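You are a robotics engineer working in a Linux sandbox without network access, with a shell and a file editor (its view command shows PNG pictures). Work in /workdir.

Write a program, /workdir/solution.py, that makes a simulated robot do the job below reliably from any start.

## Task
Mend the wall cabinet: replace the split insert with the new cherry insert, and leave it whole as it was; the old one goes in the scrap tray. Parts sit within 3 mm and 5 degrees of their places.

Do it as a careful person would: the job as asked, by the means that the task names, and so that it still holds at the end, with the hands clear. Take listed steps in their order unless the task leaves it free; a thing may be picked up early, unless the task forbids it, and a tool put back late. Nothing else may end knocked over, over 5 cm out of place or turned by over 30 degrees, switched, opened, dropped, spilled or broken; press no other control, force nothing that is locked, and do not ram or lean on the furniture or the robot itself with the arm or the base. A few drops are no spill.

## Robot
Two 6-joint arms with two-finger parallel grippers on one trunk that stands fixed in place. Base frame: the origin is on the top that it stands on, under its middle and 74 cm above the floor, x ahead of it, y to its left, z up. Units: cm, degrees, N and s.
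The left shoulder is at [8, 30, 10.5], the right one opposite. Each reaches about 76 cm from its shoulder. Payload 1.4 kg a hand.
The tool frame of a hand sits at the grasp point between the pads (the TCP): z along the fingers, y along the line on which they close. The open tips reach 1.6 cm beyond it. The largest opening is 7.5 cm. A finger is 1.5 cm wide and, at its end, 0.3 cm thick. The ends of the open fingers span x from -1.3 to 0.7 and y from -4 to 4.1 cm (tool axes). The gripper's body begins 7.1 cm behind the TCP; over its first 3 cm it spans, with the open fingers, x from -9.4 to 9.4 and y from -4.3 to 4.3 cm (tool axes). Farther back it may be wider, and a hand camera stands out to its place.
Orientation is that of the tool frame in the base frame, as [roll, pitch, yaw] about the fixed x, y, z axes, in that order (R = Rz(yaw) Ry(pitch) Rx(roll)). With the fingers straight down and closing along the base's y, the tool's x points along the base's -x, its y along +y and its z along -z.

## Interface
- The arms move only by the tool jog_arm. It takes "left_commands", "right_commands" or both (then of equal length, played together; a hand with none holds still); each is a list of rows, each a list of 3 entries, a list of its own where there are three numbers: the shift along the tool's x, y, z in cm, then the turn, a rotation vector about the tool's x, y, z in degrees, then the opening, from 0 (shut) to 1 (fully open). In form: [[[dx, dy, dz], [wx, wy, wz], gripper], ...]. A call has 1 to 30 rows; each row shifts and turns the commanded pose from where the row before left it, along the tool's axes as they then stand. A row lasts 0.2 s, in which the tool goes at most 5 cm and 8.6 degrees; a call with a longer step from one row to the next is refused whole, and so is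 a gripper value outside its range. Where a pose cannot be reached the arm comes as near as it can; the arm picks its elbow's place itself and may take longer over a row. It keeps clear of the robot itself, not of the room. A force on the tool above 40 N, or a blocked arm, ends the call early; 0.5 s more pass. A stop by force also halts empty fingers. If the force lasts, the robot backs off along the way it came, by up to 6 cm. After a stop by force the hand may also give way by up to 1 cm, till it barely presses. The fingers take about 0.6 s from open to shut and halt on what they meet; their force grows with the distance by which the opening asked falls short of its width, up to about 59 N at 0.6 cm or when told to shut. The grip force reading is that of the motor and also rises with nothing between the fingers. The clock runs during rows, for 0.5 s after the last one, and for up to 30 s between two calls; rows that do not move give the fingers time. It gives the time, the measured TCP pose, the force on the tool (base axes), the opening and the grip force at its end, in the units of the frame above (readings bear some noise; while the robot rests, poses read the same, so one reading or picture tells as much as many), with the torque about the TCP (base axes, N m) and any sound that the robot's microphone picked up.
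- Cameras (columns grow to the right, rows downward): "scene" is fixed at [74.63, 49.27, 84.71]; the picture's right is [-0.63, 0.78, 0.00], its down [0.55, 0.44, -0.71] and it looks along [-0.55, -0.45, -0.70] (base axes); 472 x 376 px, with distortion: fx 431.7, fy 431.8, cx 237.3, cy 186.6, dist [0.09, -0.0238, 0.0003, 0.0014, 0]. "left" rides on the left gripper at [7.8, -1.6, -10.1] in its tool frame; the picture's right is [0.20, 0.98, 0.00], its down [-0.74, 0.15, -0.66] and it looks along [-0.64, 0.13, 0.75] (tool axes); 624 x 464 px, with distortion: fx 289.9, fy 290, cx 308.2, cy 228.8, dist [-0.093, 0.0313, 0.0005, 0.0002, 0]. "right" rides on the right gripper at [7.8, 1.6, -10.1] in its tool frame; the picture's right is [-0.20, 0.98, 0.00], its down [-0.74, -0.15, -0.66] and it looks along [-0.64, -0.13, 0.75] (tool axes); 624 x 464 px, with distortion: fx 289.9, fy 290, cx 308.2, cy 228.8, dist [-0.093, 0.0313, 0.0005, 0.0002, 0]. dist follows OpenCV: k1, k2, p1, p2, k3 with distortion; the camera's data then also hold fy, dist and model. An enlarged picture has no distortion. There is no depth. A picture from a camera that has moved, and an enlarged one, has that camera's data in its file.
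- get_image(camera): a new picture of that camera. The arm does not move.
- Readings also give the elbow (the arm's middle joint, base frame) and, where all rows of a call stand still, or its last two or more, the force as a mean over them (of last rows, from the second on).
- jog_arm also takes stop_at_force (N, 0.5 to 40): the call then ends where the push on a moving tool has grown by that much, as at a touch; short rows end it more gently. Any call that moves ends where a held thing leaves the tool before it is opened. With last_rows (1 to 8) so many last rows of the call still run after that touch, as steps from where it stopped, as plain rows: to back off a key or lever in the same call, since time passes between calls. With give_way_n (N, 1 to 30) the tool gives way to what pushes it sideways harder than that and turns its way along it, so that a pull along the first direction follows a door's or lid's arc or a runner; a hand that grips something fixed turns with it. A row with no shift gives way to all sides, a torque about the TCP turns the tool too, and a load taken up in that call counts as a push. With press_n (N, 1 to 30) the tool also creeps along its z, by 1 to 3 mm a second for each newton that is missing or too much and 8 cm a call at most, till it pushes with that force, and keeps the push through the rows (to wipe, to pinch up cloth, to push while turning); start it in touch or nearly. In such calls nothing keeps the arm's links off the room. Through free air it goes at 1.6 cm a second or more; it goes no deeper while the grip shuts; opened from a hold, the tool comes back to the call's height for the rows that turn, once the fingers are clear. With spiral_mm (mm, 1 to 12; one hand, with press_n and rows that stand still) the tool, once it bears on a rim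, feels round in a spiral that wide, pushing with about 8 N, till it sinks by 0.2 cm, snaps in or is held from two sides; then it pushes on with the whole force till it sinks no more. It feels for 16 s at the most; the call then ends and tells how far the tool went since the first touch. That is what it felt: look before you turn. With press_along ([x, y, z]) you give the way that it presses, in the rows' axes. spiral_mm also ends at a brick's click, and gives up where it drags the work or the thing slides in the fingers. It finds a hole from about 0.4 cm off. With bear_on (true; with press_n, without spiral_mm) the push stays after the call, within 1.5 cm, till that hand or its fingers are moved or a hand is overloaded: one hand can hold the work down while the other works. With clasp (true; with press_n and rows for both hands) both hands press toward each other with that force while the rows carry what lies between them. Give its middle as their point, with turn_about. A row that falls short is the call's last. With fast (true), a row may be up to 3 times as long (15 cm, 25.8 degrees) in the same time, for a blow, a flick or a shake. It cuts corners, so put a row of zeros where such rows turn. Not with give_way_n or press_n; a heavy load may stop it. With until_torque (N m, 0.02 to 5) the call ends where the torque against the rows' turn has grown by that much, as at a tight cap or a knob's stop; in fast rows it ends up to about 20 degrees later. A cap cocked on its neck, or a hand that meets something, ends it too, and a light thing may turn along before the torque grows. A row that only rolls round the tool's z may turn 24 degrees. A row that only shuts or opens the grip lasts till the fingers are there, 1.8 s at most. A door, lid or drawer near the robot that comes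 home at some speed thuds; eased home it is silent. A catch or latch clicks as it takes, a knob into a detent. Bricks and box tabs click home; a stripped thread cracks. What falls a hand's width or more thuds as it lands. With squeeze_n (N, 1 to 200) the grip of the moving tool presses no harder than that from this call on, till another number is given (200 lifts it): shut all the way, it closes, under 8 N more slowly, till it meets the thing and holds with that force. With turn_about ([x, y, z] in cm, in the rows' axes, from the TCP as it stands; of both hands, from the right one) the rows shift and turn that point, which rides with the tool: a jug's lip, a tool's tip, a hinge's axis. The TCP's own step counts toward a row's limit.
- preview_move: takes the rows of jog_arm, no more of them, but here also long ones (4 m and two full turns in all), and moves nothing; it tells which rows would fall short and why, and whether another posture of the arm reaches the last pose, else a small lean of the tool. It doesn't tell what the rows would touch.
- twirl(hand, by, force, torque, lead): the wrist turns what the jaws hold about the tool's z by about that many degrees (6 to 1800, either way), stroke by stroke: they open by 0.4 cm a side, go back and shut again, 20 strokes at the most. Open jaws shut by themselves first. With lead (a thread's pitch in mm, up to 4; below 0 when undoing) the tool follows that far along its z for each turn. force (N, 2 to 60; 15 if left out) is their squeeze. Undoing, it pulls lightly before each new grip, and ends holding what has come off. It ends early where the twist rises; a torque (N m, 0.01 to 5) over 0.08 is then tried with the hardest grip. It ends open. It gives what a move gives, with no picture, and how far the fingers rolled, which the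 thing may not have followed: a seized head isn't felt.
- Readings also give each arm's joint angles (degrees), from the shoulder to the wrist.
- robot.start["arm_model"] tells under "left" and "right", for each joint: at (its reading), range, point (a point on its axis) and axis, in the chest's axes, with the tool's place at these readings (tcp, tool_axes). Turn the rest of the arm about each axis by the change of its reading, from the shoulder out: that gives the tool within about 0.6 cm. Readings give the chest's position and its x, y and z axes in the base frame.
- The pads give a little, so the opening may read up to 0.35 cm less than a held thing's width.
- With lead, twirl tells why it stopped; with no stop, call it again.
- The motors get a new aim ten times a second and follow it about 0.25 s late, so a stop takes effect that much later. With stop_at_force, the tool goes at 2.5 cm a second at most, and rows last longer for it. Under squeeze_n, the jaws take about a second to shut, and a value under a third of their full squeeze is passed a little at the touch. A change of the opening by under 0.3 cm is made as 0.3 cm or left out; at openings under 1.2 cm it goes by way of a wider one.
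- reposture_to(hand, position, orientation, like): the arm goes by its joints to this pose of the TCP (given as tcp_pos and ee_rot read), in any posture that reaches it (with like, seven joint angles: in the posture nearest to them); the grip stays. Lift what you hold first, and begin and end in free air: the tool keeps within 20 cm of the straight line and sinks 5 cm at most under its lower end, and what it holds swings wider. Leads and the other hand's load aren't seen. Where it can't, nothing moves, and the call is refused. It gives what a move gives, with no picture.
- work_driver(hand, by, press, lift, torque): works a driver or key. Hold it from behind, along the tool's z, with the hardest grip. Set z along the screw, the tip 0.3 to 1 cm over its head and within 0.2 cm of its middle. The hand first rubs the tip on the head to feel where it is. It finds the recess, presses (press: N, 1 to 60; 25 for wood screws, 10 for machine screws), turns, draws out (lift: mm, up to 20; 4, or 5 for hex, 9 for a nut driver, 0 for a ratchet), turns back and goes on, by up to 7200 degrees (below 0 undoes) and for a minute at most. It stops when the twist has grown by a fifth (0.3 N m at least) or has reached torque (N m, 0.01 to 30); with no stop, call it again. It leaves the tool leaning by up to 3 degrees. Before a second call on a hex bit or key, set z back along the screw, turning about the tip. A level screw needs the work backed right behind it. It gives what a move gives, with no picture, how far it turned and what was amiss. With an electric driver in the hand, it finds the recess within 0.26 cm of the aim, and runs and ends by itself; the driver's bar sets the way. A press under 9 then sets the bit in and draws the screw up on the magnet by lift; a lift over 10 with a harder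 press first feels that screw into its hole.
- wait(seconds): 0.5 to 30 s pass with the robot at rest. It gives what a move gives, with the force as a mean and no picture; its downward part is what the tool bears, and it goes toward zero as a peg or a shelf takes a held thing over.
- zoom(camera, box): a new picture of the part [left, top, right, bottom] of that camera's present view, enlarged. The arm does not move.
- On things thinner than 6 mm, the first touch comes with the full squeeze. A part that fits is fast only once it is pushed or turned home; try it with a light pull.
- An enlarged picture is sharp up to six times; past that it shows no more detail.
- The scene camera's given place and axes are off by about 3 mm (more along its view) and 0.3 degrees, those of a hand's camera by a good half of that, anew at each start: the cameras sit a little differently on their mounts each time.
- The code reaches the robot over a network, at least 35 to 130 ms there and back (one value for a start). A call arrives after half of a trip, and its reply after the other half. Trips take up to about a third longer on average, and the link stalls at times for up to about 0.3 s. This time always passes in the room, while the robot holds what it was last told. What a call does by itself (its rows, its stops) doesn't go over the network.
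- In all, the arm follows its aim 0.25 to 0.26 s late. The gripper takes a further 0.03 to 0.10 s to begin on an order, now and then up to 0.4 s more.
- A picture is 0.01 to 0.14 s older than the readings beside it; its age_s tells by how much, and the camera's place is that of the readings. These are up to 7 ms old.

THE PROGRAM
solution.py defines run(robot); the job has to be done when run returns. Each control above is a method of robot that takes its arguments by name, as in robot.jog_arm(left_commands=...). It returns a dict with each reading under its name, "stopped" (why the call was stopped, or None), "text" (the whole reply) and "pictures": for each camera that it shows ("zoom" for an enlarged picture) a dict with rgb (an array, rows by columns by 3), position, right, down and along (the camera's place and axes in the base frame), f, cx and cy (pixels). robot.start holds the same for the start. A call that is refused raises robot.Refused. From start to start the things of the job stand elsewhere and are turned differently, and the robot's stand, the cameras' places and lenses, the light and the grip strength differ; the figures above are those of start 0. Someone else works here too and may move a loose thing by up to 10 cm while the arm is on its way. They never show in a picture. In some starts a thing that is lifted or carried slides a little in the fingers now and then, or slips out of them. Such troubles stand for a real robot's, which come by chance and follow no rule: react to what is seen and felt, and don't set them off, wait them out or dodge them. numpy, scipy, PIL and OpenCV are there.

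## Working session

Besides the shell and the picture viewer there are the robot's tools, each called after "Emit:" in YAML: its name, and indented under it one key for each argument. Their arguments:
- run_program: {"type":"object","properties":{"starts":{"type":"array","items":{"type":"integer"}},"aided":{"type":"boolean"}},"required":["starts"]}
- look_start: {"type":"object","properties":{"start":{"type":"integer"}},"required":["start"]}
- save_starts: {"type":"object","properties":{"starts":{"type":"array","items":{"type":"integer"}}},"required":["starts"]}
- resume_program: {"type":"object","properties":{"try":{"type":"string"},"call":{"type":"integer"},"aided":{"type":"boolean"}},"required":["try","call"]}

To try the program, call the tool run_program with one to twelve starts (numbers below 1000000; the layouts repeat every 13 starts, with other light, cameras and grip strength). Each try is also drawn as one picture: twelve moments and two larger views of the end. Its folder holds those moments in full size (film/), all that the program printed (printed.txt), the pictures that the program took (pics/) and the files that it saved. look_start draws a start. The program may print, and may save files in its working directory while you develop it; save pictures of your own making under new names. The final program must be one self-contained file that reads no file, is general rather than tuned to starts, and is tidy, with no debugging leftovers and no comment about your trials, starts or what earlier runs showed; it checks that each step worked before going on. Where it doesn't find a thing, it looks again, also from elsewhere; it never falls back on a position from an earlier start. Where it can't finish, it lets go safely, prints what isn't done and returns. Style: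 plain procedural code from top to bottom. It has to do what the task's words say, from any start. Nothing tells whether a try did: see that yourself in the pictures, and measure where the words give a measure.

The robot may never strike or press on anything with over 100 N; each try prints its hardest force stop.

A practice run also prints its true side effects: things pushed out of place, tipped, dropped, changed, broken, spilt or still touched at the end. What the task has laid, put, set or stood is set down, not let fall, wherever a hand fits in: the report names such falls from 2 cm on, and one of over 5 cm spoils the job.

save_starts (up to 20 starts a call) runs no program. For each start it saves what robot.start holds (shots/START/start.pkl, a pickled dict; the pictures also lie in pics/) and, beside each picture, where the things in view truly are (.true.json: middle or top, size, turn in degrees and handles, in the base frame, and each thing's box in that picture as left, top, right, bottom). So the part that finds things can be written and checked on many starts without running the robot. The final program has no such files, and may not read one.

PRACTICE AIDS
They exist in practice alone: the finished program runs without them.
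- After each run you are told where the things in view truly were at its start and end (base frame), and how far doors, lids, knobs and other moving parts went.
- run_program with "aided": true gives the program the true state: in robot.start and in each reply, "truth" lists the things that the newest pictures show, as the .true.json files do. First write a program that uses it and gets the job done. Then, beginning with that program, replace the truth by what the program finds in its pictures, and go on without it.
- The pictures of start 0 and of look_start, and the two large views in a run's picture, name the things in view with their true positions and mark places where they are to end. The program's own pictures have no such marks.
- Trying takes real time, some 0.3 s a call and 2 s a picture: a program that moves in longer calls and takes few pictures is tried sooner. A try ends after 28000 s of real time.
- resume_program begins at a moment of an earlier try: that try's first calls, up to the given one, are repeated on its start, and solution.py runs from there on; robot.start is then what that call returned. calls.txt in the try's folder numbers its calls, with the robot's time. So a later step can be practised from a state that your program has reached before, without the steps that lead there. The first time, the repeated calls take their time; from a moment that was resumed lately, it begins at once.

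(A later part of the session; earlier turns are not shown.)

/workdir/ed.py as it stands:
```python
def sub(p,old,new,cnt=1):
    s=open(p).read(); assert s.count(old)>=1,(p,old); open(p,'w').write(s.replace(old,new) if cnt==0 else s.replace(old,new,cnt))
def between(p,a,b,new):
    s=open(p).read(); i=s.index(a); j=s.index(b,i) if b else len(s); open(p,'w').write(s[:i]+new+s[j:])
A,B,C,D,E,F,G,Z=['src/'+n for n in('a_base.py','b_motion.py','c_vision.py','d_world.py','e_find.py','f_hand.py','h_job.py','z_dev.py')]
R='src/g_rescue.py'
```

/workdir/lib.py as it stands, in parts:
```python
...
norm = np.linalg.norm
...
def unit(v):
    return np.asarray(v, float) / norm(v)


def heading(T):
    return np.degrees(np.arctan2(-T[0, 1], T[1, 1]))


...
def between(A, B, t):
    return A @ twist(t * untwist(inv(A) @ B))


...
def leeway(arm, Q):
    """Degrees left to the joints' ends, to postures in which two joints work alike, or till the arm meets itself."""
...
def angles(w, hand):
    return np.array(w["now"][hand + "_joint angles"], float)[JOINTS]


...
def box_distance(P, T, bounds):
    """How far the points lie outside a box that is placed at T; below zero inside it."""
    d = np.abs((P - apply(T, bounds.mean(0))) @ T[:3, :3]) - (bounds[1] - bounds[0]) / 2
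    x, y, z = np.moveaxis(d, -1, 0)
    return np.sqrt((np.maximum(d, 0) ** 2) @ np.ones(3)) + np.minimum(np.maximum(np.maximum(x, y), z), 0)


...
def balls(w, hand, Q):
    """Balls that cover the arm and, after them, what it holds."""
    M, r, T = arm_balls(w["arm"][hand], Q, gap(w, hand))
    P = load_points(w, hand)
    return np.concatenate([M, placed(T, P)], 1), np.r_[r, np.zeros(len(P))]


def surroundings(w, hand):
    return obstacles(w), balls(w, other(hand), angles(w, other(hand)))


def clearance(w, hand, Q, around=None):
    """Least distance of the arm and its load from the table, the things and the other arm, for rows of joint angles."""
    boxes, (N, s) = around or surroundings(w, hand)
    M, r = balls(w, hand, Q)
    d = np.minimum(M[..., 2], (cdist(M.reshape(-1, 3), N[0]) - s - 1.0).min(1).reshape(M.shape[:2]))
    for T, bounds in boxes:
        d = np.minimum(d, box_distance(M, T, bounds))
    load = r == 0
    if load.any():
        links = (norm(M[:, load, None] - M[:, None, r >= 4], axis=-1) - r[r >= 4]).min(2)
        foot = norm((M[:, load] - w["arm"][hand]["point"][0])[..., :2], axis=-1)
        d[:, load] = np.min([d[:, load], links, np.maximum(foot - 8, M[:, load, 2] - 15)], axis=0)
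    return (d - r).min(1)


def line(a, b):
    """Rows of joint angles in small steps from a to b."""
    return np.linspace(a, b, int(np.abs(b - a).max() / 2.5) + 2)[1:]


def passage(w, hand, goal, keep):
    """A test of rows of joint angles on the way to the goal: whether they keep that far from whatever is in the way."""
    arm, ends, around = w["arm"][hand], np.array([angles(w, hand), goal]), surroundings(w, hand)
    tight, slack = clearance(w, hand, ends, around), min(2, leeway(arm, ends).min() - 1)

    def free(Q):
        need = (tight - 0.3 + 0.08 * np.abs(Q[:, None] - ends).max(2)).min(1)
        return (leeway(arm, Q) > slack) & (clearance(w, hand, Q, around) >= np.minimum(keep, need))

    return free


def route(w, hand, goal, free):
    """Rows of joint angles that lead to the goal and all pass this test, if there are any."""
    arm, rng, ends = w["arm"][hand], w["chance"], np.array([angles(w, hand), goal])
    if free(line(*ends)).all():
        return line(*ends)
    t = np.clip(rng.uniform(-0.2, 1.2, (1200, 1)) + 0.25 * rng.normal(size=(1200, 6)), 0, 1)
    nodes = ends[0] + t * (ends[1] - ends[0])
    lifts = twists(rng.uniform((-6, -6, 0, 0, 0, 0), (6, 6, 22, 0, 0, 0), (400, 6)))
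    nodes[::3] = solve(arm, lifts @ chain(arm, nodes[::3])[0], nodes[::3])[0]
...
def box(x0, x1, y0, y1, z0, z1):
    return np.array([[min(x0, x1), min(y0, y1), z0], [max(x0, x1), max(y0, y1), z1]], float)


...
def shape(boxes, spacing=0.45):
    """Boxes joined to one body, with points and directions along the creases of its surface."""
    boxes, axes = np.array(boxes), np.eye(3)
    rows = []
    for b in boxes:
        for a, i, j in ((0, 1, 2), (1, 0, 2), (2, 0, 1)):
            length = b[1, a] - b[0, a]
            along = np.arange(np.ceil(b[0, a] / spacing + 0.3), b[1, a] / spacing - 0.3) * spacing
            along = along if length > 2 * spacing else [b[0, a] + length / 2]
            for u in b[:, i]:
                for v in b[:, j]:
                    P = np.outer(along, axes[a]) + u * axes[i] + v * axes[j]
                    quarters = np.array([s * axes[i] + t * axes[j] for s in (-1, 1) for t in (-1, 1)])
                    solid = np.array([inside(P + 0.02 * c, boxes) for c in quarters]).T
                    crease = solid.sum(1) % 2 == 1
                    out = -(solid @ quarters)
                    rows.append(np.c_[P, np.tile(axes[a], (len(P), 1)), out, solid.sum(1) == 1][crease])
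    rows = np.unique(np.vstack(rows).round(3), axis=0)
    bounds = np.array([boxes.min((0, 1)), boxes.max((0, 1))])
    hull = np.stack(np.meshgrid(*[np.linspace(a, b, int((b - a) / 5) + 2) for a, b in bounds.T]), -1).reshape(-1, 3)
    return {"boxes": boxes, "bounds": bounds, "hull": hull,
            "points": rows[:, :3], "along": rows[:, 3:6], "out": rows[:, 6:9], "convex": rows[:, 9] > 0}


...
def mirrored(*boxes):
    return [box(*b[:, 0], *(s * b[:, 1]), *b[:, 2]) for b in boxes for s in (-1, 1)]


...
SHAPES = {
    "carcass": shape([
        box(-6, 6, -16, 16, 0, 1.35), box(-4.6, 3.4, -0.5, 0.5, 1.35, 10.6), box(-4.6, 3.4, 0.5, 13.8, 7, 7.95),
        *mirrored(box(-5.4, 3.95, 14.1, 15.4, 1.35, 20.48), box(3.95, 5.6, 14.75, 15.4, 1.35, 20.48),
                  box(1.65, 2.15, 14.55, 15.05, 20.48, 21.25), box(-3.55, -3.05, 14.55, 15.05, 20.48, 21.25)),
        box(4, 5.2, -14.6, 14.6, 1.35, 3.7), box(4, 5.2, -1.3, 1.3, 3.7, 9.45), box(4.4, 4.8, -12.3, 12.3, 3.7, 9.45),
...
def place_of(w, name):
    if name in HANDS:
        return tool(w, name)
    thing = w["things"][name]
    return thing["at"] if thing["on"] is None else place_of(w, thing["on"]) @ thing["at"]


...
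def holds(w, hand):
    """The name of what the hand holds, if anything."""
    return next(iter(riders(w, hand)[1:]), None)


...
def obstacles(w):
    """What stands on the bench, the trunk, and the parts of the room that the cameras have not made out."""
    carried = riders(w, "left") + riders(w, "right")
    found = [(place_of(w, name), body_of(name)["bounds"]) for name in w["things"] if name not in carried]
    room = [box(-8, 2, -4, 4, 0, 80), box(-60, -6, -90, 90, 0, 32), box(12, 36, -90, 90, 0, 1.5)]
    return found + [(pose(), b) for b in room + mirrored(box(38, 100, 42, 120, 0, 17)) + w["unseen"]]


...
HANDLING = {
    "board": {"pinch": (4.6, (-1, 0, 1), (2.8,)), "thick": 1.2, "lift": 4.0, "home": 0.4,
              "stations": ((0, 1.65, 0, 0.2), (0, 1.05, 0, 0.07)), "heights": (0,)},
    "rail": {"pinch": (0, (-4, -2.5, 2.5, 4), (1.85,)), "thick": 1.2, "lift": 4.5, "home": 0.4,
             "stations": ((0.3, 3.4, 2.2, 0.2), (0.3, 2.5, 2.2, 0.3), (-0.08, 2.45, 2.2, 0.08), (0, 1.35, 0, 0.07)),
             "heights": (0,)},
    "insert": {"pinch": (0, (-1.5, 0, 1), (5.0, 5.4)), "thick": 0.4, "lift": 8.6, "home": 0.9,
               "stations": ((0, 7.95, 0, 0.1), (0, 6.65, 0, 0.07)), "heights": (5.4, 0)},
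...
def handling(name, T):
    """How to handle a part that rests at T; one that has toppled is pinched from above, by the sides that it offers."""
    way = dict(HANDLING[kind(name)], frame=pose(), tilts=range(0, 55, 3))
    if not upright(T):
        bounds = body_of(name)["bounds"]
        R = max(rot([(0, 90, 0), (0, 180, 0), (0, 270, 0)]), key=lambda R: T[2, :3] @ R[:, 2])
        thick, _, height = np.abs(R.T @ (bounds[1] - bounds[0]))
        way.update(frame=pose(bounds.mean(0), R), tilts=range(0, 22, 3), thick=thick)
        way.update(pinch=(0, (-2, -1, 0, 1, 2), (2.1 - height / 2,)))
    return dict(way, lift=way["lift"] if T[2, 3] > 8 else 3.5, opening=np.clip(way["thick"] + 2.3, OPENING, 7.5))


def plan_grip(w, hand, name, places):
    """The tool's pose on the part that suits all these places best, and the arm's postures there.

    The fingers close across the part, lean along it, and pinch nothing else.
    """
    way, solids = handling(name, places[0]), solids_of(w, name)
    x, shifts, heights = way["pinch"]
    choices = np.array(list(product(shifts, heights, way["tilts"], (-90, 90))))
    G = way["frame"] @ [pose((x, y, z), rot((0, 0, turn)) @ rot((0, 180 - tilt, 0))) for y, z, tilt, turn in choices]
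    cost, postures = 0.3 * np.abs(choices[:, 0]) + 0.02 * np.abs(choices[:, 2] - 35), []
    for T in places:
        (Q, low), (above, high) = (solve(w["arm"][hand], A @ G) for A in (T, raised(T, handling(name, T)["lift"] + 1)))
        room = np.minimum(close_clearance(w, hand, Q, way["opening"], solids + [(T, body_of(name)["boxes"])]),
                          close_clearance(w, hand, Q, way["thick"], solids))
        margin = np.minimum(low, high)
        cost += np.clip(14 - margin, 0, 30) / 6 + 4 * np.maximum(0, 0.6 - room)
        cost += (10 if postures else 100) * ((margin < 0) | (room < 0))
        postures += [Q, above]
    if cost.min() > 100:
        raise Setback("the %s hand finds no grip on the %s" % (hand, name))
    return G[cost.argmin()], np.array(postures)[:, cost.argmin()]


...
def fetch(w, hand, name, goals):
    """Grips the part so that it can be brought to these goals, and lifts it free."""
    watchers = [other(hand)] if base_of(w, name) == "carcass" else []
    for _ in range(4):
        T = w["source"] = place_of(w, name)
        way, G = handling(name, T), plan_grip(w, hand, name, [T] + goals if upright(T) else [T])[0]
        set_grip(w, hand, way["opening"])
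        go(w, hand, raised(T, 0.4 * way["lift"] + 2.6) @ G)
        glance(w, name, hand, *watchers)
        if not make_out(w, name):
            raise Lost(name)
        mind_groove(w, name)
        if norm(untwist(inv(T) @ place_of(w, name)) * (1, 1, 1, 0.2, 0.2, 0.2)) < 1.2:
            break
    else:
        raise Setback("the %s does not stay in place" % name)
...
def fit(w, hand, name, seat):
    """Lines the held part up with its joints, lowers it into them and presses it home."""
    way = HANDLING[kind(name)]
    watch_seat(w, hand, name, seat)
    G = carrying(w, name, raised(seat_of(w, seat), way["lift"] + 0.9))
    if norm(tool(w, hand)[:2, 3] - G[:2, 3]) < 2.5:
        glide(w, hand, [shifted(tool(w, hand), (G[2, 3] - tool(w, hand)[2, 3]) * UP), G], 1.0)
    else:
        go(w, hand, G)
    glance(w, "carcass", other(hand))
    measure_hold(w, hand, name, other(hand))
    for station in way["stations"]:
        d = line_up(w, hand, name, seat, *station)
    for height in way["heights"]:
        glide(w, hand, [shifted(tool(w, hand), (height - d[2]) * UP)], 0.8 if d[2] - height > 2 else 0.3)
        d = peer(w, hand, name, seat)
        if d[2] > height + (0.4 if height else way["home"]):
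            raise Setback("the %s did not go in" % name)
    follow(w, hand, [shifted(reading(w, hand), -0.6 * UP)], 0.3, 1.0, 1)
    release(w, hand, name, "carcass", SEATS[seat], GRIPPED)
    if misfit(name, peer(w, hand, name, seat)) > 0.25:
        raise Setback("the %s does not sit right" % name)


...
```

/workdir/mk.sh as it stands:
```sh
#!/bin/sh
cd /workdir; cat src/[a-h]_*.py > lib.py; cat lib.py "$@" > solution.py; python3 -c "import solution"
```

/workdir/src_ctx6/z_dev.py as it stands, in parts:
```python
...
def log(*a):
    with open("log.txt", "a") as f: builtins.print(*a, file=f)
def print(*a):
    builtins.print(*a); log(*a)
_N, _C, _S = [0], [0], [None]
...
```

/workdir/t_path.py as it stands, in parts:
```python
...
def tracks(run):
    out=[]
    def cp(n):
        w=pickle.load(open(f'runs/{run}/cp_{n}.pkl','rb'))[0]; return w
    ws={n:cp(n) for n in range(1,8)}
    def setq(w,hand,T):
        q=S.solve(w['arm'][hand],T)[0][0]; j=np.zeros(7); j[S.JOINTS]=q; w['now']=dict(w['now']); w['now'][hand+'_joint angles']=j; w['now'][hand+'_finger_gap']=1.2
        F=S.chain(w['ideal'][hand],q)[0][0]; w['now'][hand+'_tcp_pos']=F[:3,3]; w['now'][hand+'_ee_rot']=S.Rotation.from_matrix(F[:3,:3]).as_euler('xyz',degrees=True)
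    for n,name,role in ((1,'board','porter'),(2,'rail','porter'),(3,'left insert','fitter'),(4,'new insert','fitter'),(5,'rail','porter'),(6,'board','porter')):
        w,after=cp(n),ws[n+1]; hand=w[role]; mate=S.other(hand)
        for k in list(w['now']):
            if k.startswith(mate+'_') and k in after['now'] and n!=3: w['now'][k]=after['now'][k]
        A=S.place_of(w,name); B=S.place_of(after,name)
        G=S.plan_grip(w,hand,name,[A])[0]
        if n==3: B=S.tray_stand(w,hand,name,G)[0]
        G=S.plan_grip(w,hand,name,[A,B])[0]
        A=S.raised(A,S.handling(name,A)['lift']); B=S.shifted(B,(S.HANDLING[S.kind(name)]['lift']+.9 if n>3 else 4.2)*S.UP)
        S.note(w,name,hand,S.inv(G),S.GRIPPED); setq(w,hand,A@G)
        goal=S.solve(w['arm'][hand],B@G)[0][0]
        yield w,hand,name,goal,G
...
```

```bash
cd /workdir && export OMP_NUM_THREADS=1 && grep -n "clearance(\|obstacles(\|\"hull\"\|surroundings(" src/[a-h]_*.py && python - <<'E'
from ed import *
between(B,'def clearance(w, hand, Q, around=None):','def line(a, b):','''def distances(w, hand, Q, around):
    """For rows of joint angles: how far arm and load keep from the table, the other arm, each other and each box."""
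    boxes, (N, s) = around
    M, r = balls(w, hand, Q)
    d = [M[..., 2], (cdist(M.reshape(-1, 3), N[0]) - s - 1.0).min(1).reshape(M.shape[:2])]
    d = [(column - r).min(1) for column in d + [box_distance(M, T, bounds) for T, bounds in boxes]]
    load = M[:, r == 0]
    if load.size:
        foot = norm((load - w["arm"][hand]["point"][0])[..., :2], axis=-1)
        d.append(np.maximum(foot - 8, load[..., 2] - 15).min(1))
        d.append((norm(load[:, :, None] - M[:, None, r >= 4], axis=-1) - r[r >= 4]).min((1, 2)))
    return np.transpose(d)


def clearance(w, hand, Q, around=None):
    """Least distance of the arm and its load from anything, for rows of joint angles."""
    return distances(w, hand, Q, around or surroundings(w, hand)).min(1)


''')
between(B,'def passage(w, hand, goal, keep):','def route(','''def passage(w, hand, goal, keep):
    """A test of rows of joint angles on the way to the goal: whether they keep that far from whatever is in the way.

    Of a thing that is nearer at one end of the way, they have to draw clear bit by bit.
    """
    arm, ends, around = w["arm"][hand], np.array([angles(w, hand), goal]), surroundings(w, hand)
    tight, slack = distances(w, hand, ends, around), min(2, leeway(arm, ends).min() - 1)

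    def free(Q):
        need = (tight - 0.3 + 0.08 * np.abs(Q[:, None] - ends).max(2, keepdims=True)).min(1)
        return (leeway(arm, Q) > slack) & (distances(w, hand, Q, around) >= np.minimum(keep, need)).all(1)

    return free


''')
sub(C,'''    hull = np.stack(np.meshgrid(*[np.linspace(a, b, int((b - a) / 5) + 2) for a, b in bounds.T]), -1).reshape(-1, 3)
''','''    counts = (6.9 * unit(bounds[1] - bounds[0])).astype(int) + 2
    hull = np.stack(np.meshgrid(*map(np.linspace, *bounds, counts)), -1).reshape(-1, 3)
''')
sub(D,'''    room = [box(-8, 2''','''    if "carcass" in w["things"]:
        found += [(place_of(w, "carcass"), side) for side in mirrored(box(-5.4, 5.6, 14.1, 15.4, 0, 21.25))]
    room = [box(-8, 2''')
E
./mk.sh && python -c "
import lib as S
print({k:len(v['hull']) for k,v in S.SHAPES.items()})" && timeout 560 python t_near.py $(cat R.txt)
```

```text
src/b_motion.py:126:    return apply(w["things"][name]["at"], body_of(name)["hull"]) if name else np.zeros((0, 3))
src/b_motion.py:136:def surroundings(w, hand):
src/b_motion.py:137:    return obstacles(w), balls(w, other(hand), angles(w, other(hand)))
src/b_motion.py:140:def clearance(w, hand, Q, around=None):
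src/b_motion.py:142:    boxes, (N, s) = around or surroundings(w, hand)
src/b_motion.py:162:    arm, ends, around = w["arm"][hand], np.array([angles(w, hand), goal]), surroundings(w, hand)
src/b_motion.py:163:    tight, slack = clearance(w, hand, ends, around), min(2, leeway(arm, ends).min() - 1)
src/b_motion.py:167:        return (leeway(arm, Q) > slack) & (clearance(w, hand, Q, around) >= np.minimum(keep, need))
src/b_motion.py:244:def close_clearance(w, hand, Q, opening, solids):
src/b_motion.py:271:    boxes, (present, sizes) = surroundings(w, hand)
src/b_motion.py:290:        cost += 2 * np.maximum(0, 4.0 - clearance(w, hand, Q, around))
src/c_vision.py:37:    return {"boxes": boxes, "bounds": bounds, "hull": hull,
src/d_world.py:257:def obstacles(w):
src/e_find.py:13:            uv = project(view, apply(inv(camera) @ T, body["hull"]))
src/f_hand.py:44:        room = np.minimum(close_clearance(w, hand, Q, way["opening"], solids + [(T, body_of(name)["boxes"])]),
src/f_hand.py:45:                          close_clearance(w, hand, Q, way["thick"], solids))
src/f_hand.py:185:    solids = [(T, [bounds]) for T, bounds in obstacles(w) if bounds[1, 2] > 1.5]
src/f_hand.py:186:    ease = np.minimum(np.minimum(low, high) / 5, close_clearance(w, hand, Q, OPENING, solids) - 0.5)
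src/f_hand.py:216:        ease = np.min([ease, margin, 15 * close_clearance(w, hand, Q, 4, solids_of(w, name, "tray"))], axis=0)
src/g_rescue.py:57:    alone = obstacles(w), (np.full((1, 1, 3), np.inf), 0)
src/g_rescue.py:69:        ease = [margin[n] / 4, clearance(w, giver, Q, alone), clearance(w, giver, back, alone)]
src/g_rescue.py:74:                     clearance(w, taker, postures, alone)]
{'carcass': 140, 'stile': 48, 'muntin': 96, 'board': 64, 'rail': 32, 'insert': 70, 'rack': 84, 'tray': 70}
017_start1 L 1 boa 3.4,3.4 (l8 4s) | rai 2.1,2.1 (l8 2s) | lef 1.1,0.8 (l8 2s) | new 2.0,2.0 (l8 2s) | rai 2.9,2.9 (l8 2s) | boa 3.4,3.4 (l8 3s)
017_start5 L 5 boa 3.2,3.4 (l8 3s) | rai 2.1,2.1 (l8 2s) | lef 0.7,1.1 (l8 3s) | new 2.0,2.0 (l10 3s) | rai 2.9,2.9 (l9 3s) | boa 3.5,3.4 (l8 3s)
017_start7 L 7 boa 3.4,3.4 (l8 3s) | rai 2.1,2.1 (l8 2s) | lef 1.1,1.1 (l5 3s) | new 2.0,2.0 (l1 2s) | rai 2.9,2.9 (l8 3s) | boa 3.5,3.5 (l8 4s)
018_start203 L 8 boa 3.4,3.4 (l8 3s) | rai 2.1,2.1 (l8 2s) | lef 1.1,1.1 (l4 3s) | new 2.0,2.0 (l0 2s) | rai 2.9,2.9 (l8 3s) | boa 3.5,3.5 (l3 4s)
018_start204 L 9 boa 3.4,3.4 (l2 3s) | rai 2.1,2.1 (l5 2s) | lef 1.1,1.1 (l14 4s) | new 2.0,2.0 (l8 3s) | rai 2.9,2.9 (l3 2s) | boa 3.3,3.2 (l5 3s)
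018_start205 L10 boa 3.4,3.4 (l8 3s) | rai 2.1,2.1 (l8 2s) | lef 1.1,1.1 (l7 3s) | new 2.0,2.0 (l8 2s) | rai 2.9,2.9 (l11 3s) | boa 3.4,3.4 (l8 3s)
021_start233 L12 boa 3.3,3.4 (l8 3s) | rai 2.1,2.1 (l9 4s) | lef 1.1,1.1 (l8 3s) | new 2.0,2.0 (l14 3s) | rai 2.9,2.9 (l8 2s) | boa 3.4,3.5 (l6 2s)
024_start305 L 6 boa 3.4,3.4 (l7 3s) | rai 2.1,2.1 (l2 2s) | lef 1.1,1.1 (l8 2s) | new 2.0,2.0 (l14 3s) | rai 2.9,2.9 (l-0 2s) | boa 3.4,3.4 (l2 2s)
025_start310 L11 boa 3.4,3.3 (l5 4s) | rai NONE,NONE (l-1 154s) | lef 1.1,1.1 (l8 4s) | new 2.0,2.0 (l4 2s) | rai 2.6,2.6 (l-16 4s) | boa 3.4,3.4 (l10 6s)
026_start314 L 2 boa 3.3,3.4 (l8 3s) | rai 2.1,2.1 (l8 2s) | lef 1.1,0.7 (l7 3s) | new 2.0,2.0 (l16 3s) | rai 2.9,2.9 (l14 4s) | boa 3.4,3.4 (l8 4s)
026_start315 L 3 boa 3.3,3.3 (l8 3s) | rai 2.1,2.1 (l8 2s) | lef 1.1,1.1 (l8 3s) | new 1.8,1.8 (l8 2s) | rai 2.9,2.9 (l8 2s) | boa 3.5,3.5 (l8 3s)
026_start316 L 4 boa 3.4,3.4 (l8 3s) | rai 2.1,2.1 (l8 2s) | lef 1.1,1.1 (l9 3s) | new 2.0,2.0 (l8 2s) | rai 2.9,2.9 (l8 2s) | boa 3.5,3.5 (l8 3s)
026_start317 L 5 boa 3.2,3.4 (l8 4s) | rai 2.1,2.1 (l8 2s) | lef 1.1,1.1 (l15 4s) | new 2.0,2.0 (l13 3s) | rai 2.9,2.9 (l8 2s) | boa 3.5,3.4 (l8 2s)
```

```bash
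cd /workdir && export OMP_NUM_THREADS=1 && grep -n '"lift"' src/[a-h]_*.py t_path.py | cut -c1-170; sed -n 5,22p src/e_find.py; python - <<'E'
from ed import *
sub(F,'"lift": 4.0','"lift": 4.9'); sub(F,'"lift": 4.5','"lift": 5.4'); sub(F,'"lift": 8.6','"lift": 9.5')
sub(F,'if T[2, 3] > 8 else 3.5,','if T[2, 3] > 8 else 4.4,')
sub(F,'handling(name, T)["lift"] + 1)','handling(name, T)["lift"])')
sub(F,'0.4 * way["lift"] + 2.6','0.4 * way["lift"] + 2.3')
sub(F,'way["lift"] + 0.9','way["lift"]')
sub('t_path.py',"['lift']+.9","['lift']")
E
grep -n 'lift' src/g_rescue.py src/e_find.py; ./mk.sh && timeout 500 python t_near.py $(cat R.txt | sed 's/025_start310//')
```

```text
src/f_hand.py:10:    "board": {"pinch": (4.6, (-1, 0, 1), (2.8,)), "thick": 1.2, "lift": 4.0, "home": 0.4,
src/f_hand.py:12:    "rail": {"pinch": (0, (-4, -2.5, 2.5, 4), (1.85,)), "thick": 1.2, "lift": 4.5, "home": 0.4,
src/f_hand.py:15:    "insert": {"pinch": (0, (-1.5, 0, 1), (5.0, 5.4)), "thick": 0.4, "lift": 8.6, "home": 0.9,
src/f_hand.py:29:    return dict(way, lift=way["lift"] if T[2, 3] > 8 else 3.5, opening=np.clip(way["thick"] + 2.3, OPENING, 7.5))
src/f_hand.py:43:        (Q, low), (above, high) = (solve(w["arm"][hand], A @ G) for A in (T, raised(T, handling(name, T)["lift"] + 1)))
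src/f_hand.py:86:        go(w, hand, raised(T, 0.4 * way["lift"] + 2.6) @ G)
src/f_hand.py:103:    glide(w, hand, [raised(T, way["lift"]) @ G], 1.0)
src/f_hand.py:112:    sag = (span(w, name) - apply(raised(T, way["lift"]), corners(body_of(name)["bounds"])))[:, 2].min()
src/f_hand.py:334:    G = carrying(w, name, raised(seat_of(w, seat), way["lift"] + 0.9))
def bare(w, view, names, whole):
    """The view without what the arms cover, and without these things or else their edges only."""
    free, camera = view["free"].astype(np.uint8), eye(w, view["camera"])
    middles, radii = view["balls"][0], 0.85 * view["balls"][1]
    solids = [(place_of(w, name), body_of(name)["boxes"]) for name in names]
    for name in names:
        T, body = place_of(w, name), body_of(name)
        if whole:
            uv = project(view, apply(inv(camera) @ T, body["hull"]))
            cv2.fillConvexPoly(free, cv2.convexHull(uv.clip(-9000, 9000).astype(np.int32)), 0)
        else:
            k = visible(view, camera, T, body, solids)
            middles, radii = np.r_[middles, apply(T, body["points"][k])], np.r_[radii, np.full(len(k), 0.3)]
    P = apply(inv(camera), middles)
    for uv, depth, r in zip(project(view, P), P[:, 2], radii):
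        if depth > r + 1:
            cv2.circle(free, tuple(int(v) for v in uv.round()), round(view["f"] * r / depth), 0, -1)
    return {"f": view["f"], "c": view["c"], "tone": view["tone"], "free": free > 0}, camera
src/g_rescue.py:160:    """Sets down what the hand still holds, on bare bench if there is a way, and lifts the hand clear."""
017_start1 L 1 boa 4.0,4.2 (l8 3s) | rai 2.9,2.9 (l8 2s) | lef 2.0,2.0 (l9 2s) | new 2.0,2.0 (l11 3s) | rai 2.9,2.9 (l8 2s) | boa 3.5,4.3 (l8 4s)
017_start5 L 5 boa 3.6,4.2 (l8 3s) | rai 2.9,2.9 (l8 2s) | lef 2.0,2.0 (l8 2s) | new 2.0,2.0 (l4 2s) | rai 2.9,2.9 (l8 2s) | boa 4.3,4.1 (l8 3s)
017_start7 L 7 boa 4.2,3.3 (l8 5s) | rai 2.9,2.9 (l10 4s) | lef 2.0,2.0 (l3 4s) | new 2.0,2.0 (l1 2s) | rai 2.9,2.9 (l8 3s) | boa 4.0,3.5 (l8 4s)
018_start203 L 8 boa 4.1,3.6 (l8 2s) | rai 2.9,2.9 (l8 3s) | lef 2.0,2.0 (l2 3s) | new 2.0,2.0 (l0 3s) | rai 2.9,2.9 (l8 2s) | boa 4.3,3.9 (l8 3s)
018_start204 L 9 boa 3.4,4.2 (l2 3s) | rai 2.9,2.9 (l3 2s) | lef 2.0,2.0 (l14 4s) | new 2.0,2.0 (l8 3s) | rai 2.9,2.9 (l3 2s) | boa 4.2,3.4 (l5 3s)
018_start205 L10 boa 3.2,4.2 (l8 3s) | rai 2.9,2.9 (l8 2s) | lef 2.0,2.0 (l7 2s) | new 2.0,2.0 (l9 2s) | rai 2.9,2.9 (l16 3s) | boa 3.5,3.4 (l8 3s)
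021_start233 L12 boa 3.8,3.6 (l8 3s) | rai 2.9,2.9 (l9 3s) | lef 2.0,2.0 (l8 2s) | new 2.0,2.0 (l13 3s) | rai 2.9,2.9 (l8 2s) | boa 3.6,4.3 (l5 2s)
024_start305 L 6 boa 3.5,4.2 (l4 2s) | rai 2.9,2.9 (l2 2s) | lef 1.8,2.0 (l10 3s) | new 2.0,2.0 (l13 3s) | rai 2.9,2.9 (l0 3s) | boa 4.0,3.7 (l2 3s)
026_start314 L 2 boa 3.9,3.4 (l8 3s) | rai 2.9,2.9 (l7 2s) | lef 2.0,2.0 (l7 2s) | new 2.0,2.0 (l15 3s) | rai 2.9,2.9 (l14 3s) | boa 3.2,4.0 (l8 4s)
026_start315 L 3 boa 4.2,3.2 (l8 3s) | rai 2.9,2.9 (l7 2s) | lef 2.0,2.0 (l8 2s) | new 1.8,1.8 (l8 2s) | rai 2.9,2.9 (l8 2s) | boa 4.2,3.6 (l8 3s)
026_start316 L 4 boa 3.5,3.4 (l8 3s) | rai 2.9,2.9 (l8 2s) | lef 2.0,2.0 (l9 2s) | new 2.0,2.0 (l11 2s) | rai 2.9,2.9 (l8 3s) | boa 4.2,4.3 (l8 3s)
026_start317 L 5 boa 4.2,4.0 (l8 3s) | rai 2.9,2.9 (l9 3s) | lef 2.0,1.9 (l8 3s) | new 2.0,2.0 (l11 3s) | rai 2.9,2.9 (l15 4s) | boa 3.5,3.5 (l6 3s)
```

```bash
cd /workdir && cat > src/z_opt.py <<'E'

_lead3, _R = lead, [0]
def lead(w, hand, Q, step, turn):
    if turn == 2 * step:
        _R[0] += 1
        c = clearance(w, hand, np.r_[[angles(w, hand)], Q])
        log("   ROUTE %d c%d %s %s keep %.1f n %d clear %.1f..%.1f..%.1f" % (_R[0], _C[0], hand, holds(w, hand), step / (0.83 if holds(w, hand) else 1.33), len(Q), c[0], c.min(), c[-1]))
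    return _lead3(w, hand, Q, step, turn)
_cp = checkpoint
def checkpoint(w, tag):
    _cp(w, tag)
    if "carcass" in w["things"]: log("   CARCASS", np.r_[place_of(w, "carcass")[:2, 3], heading(place_of(w, "carcass"))])
E
./mk.sh src/z_dev.py src/z_opt.py
```

```text
(no output)
```

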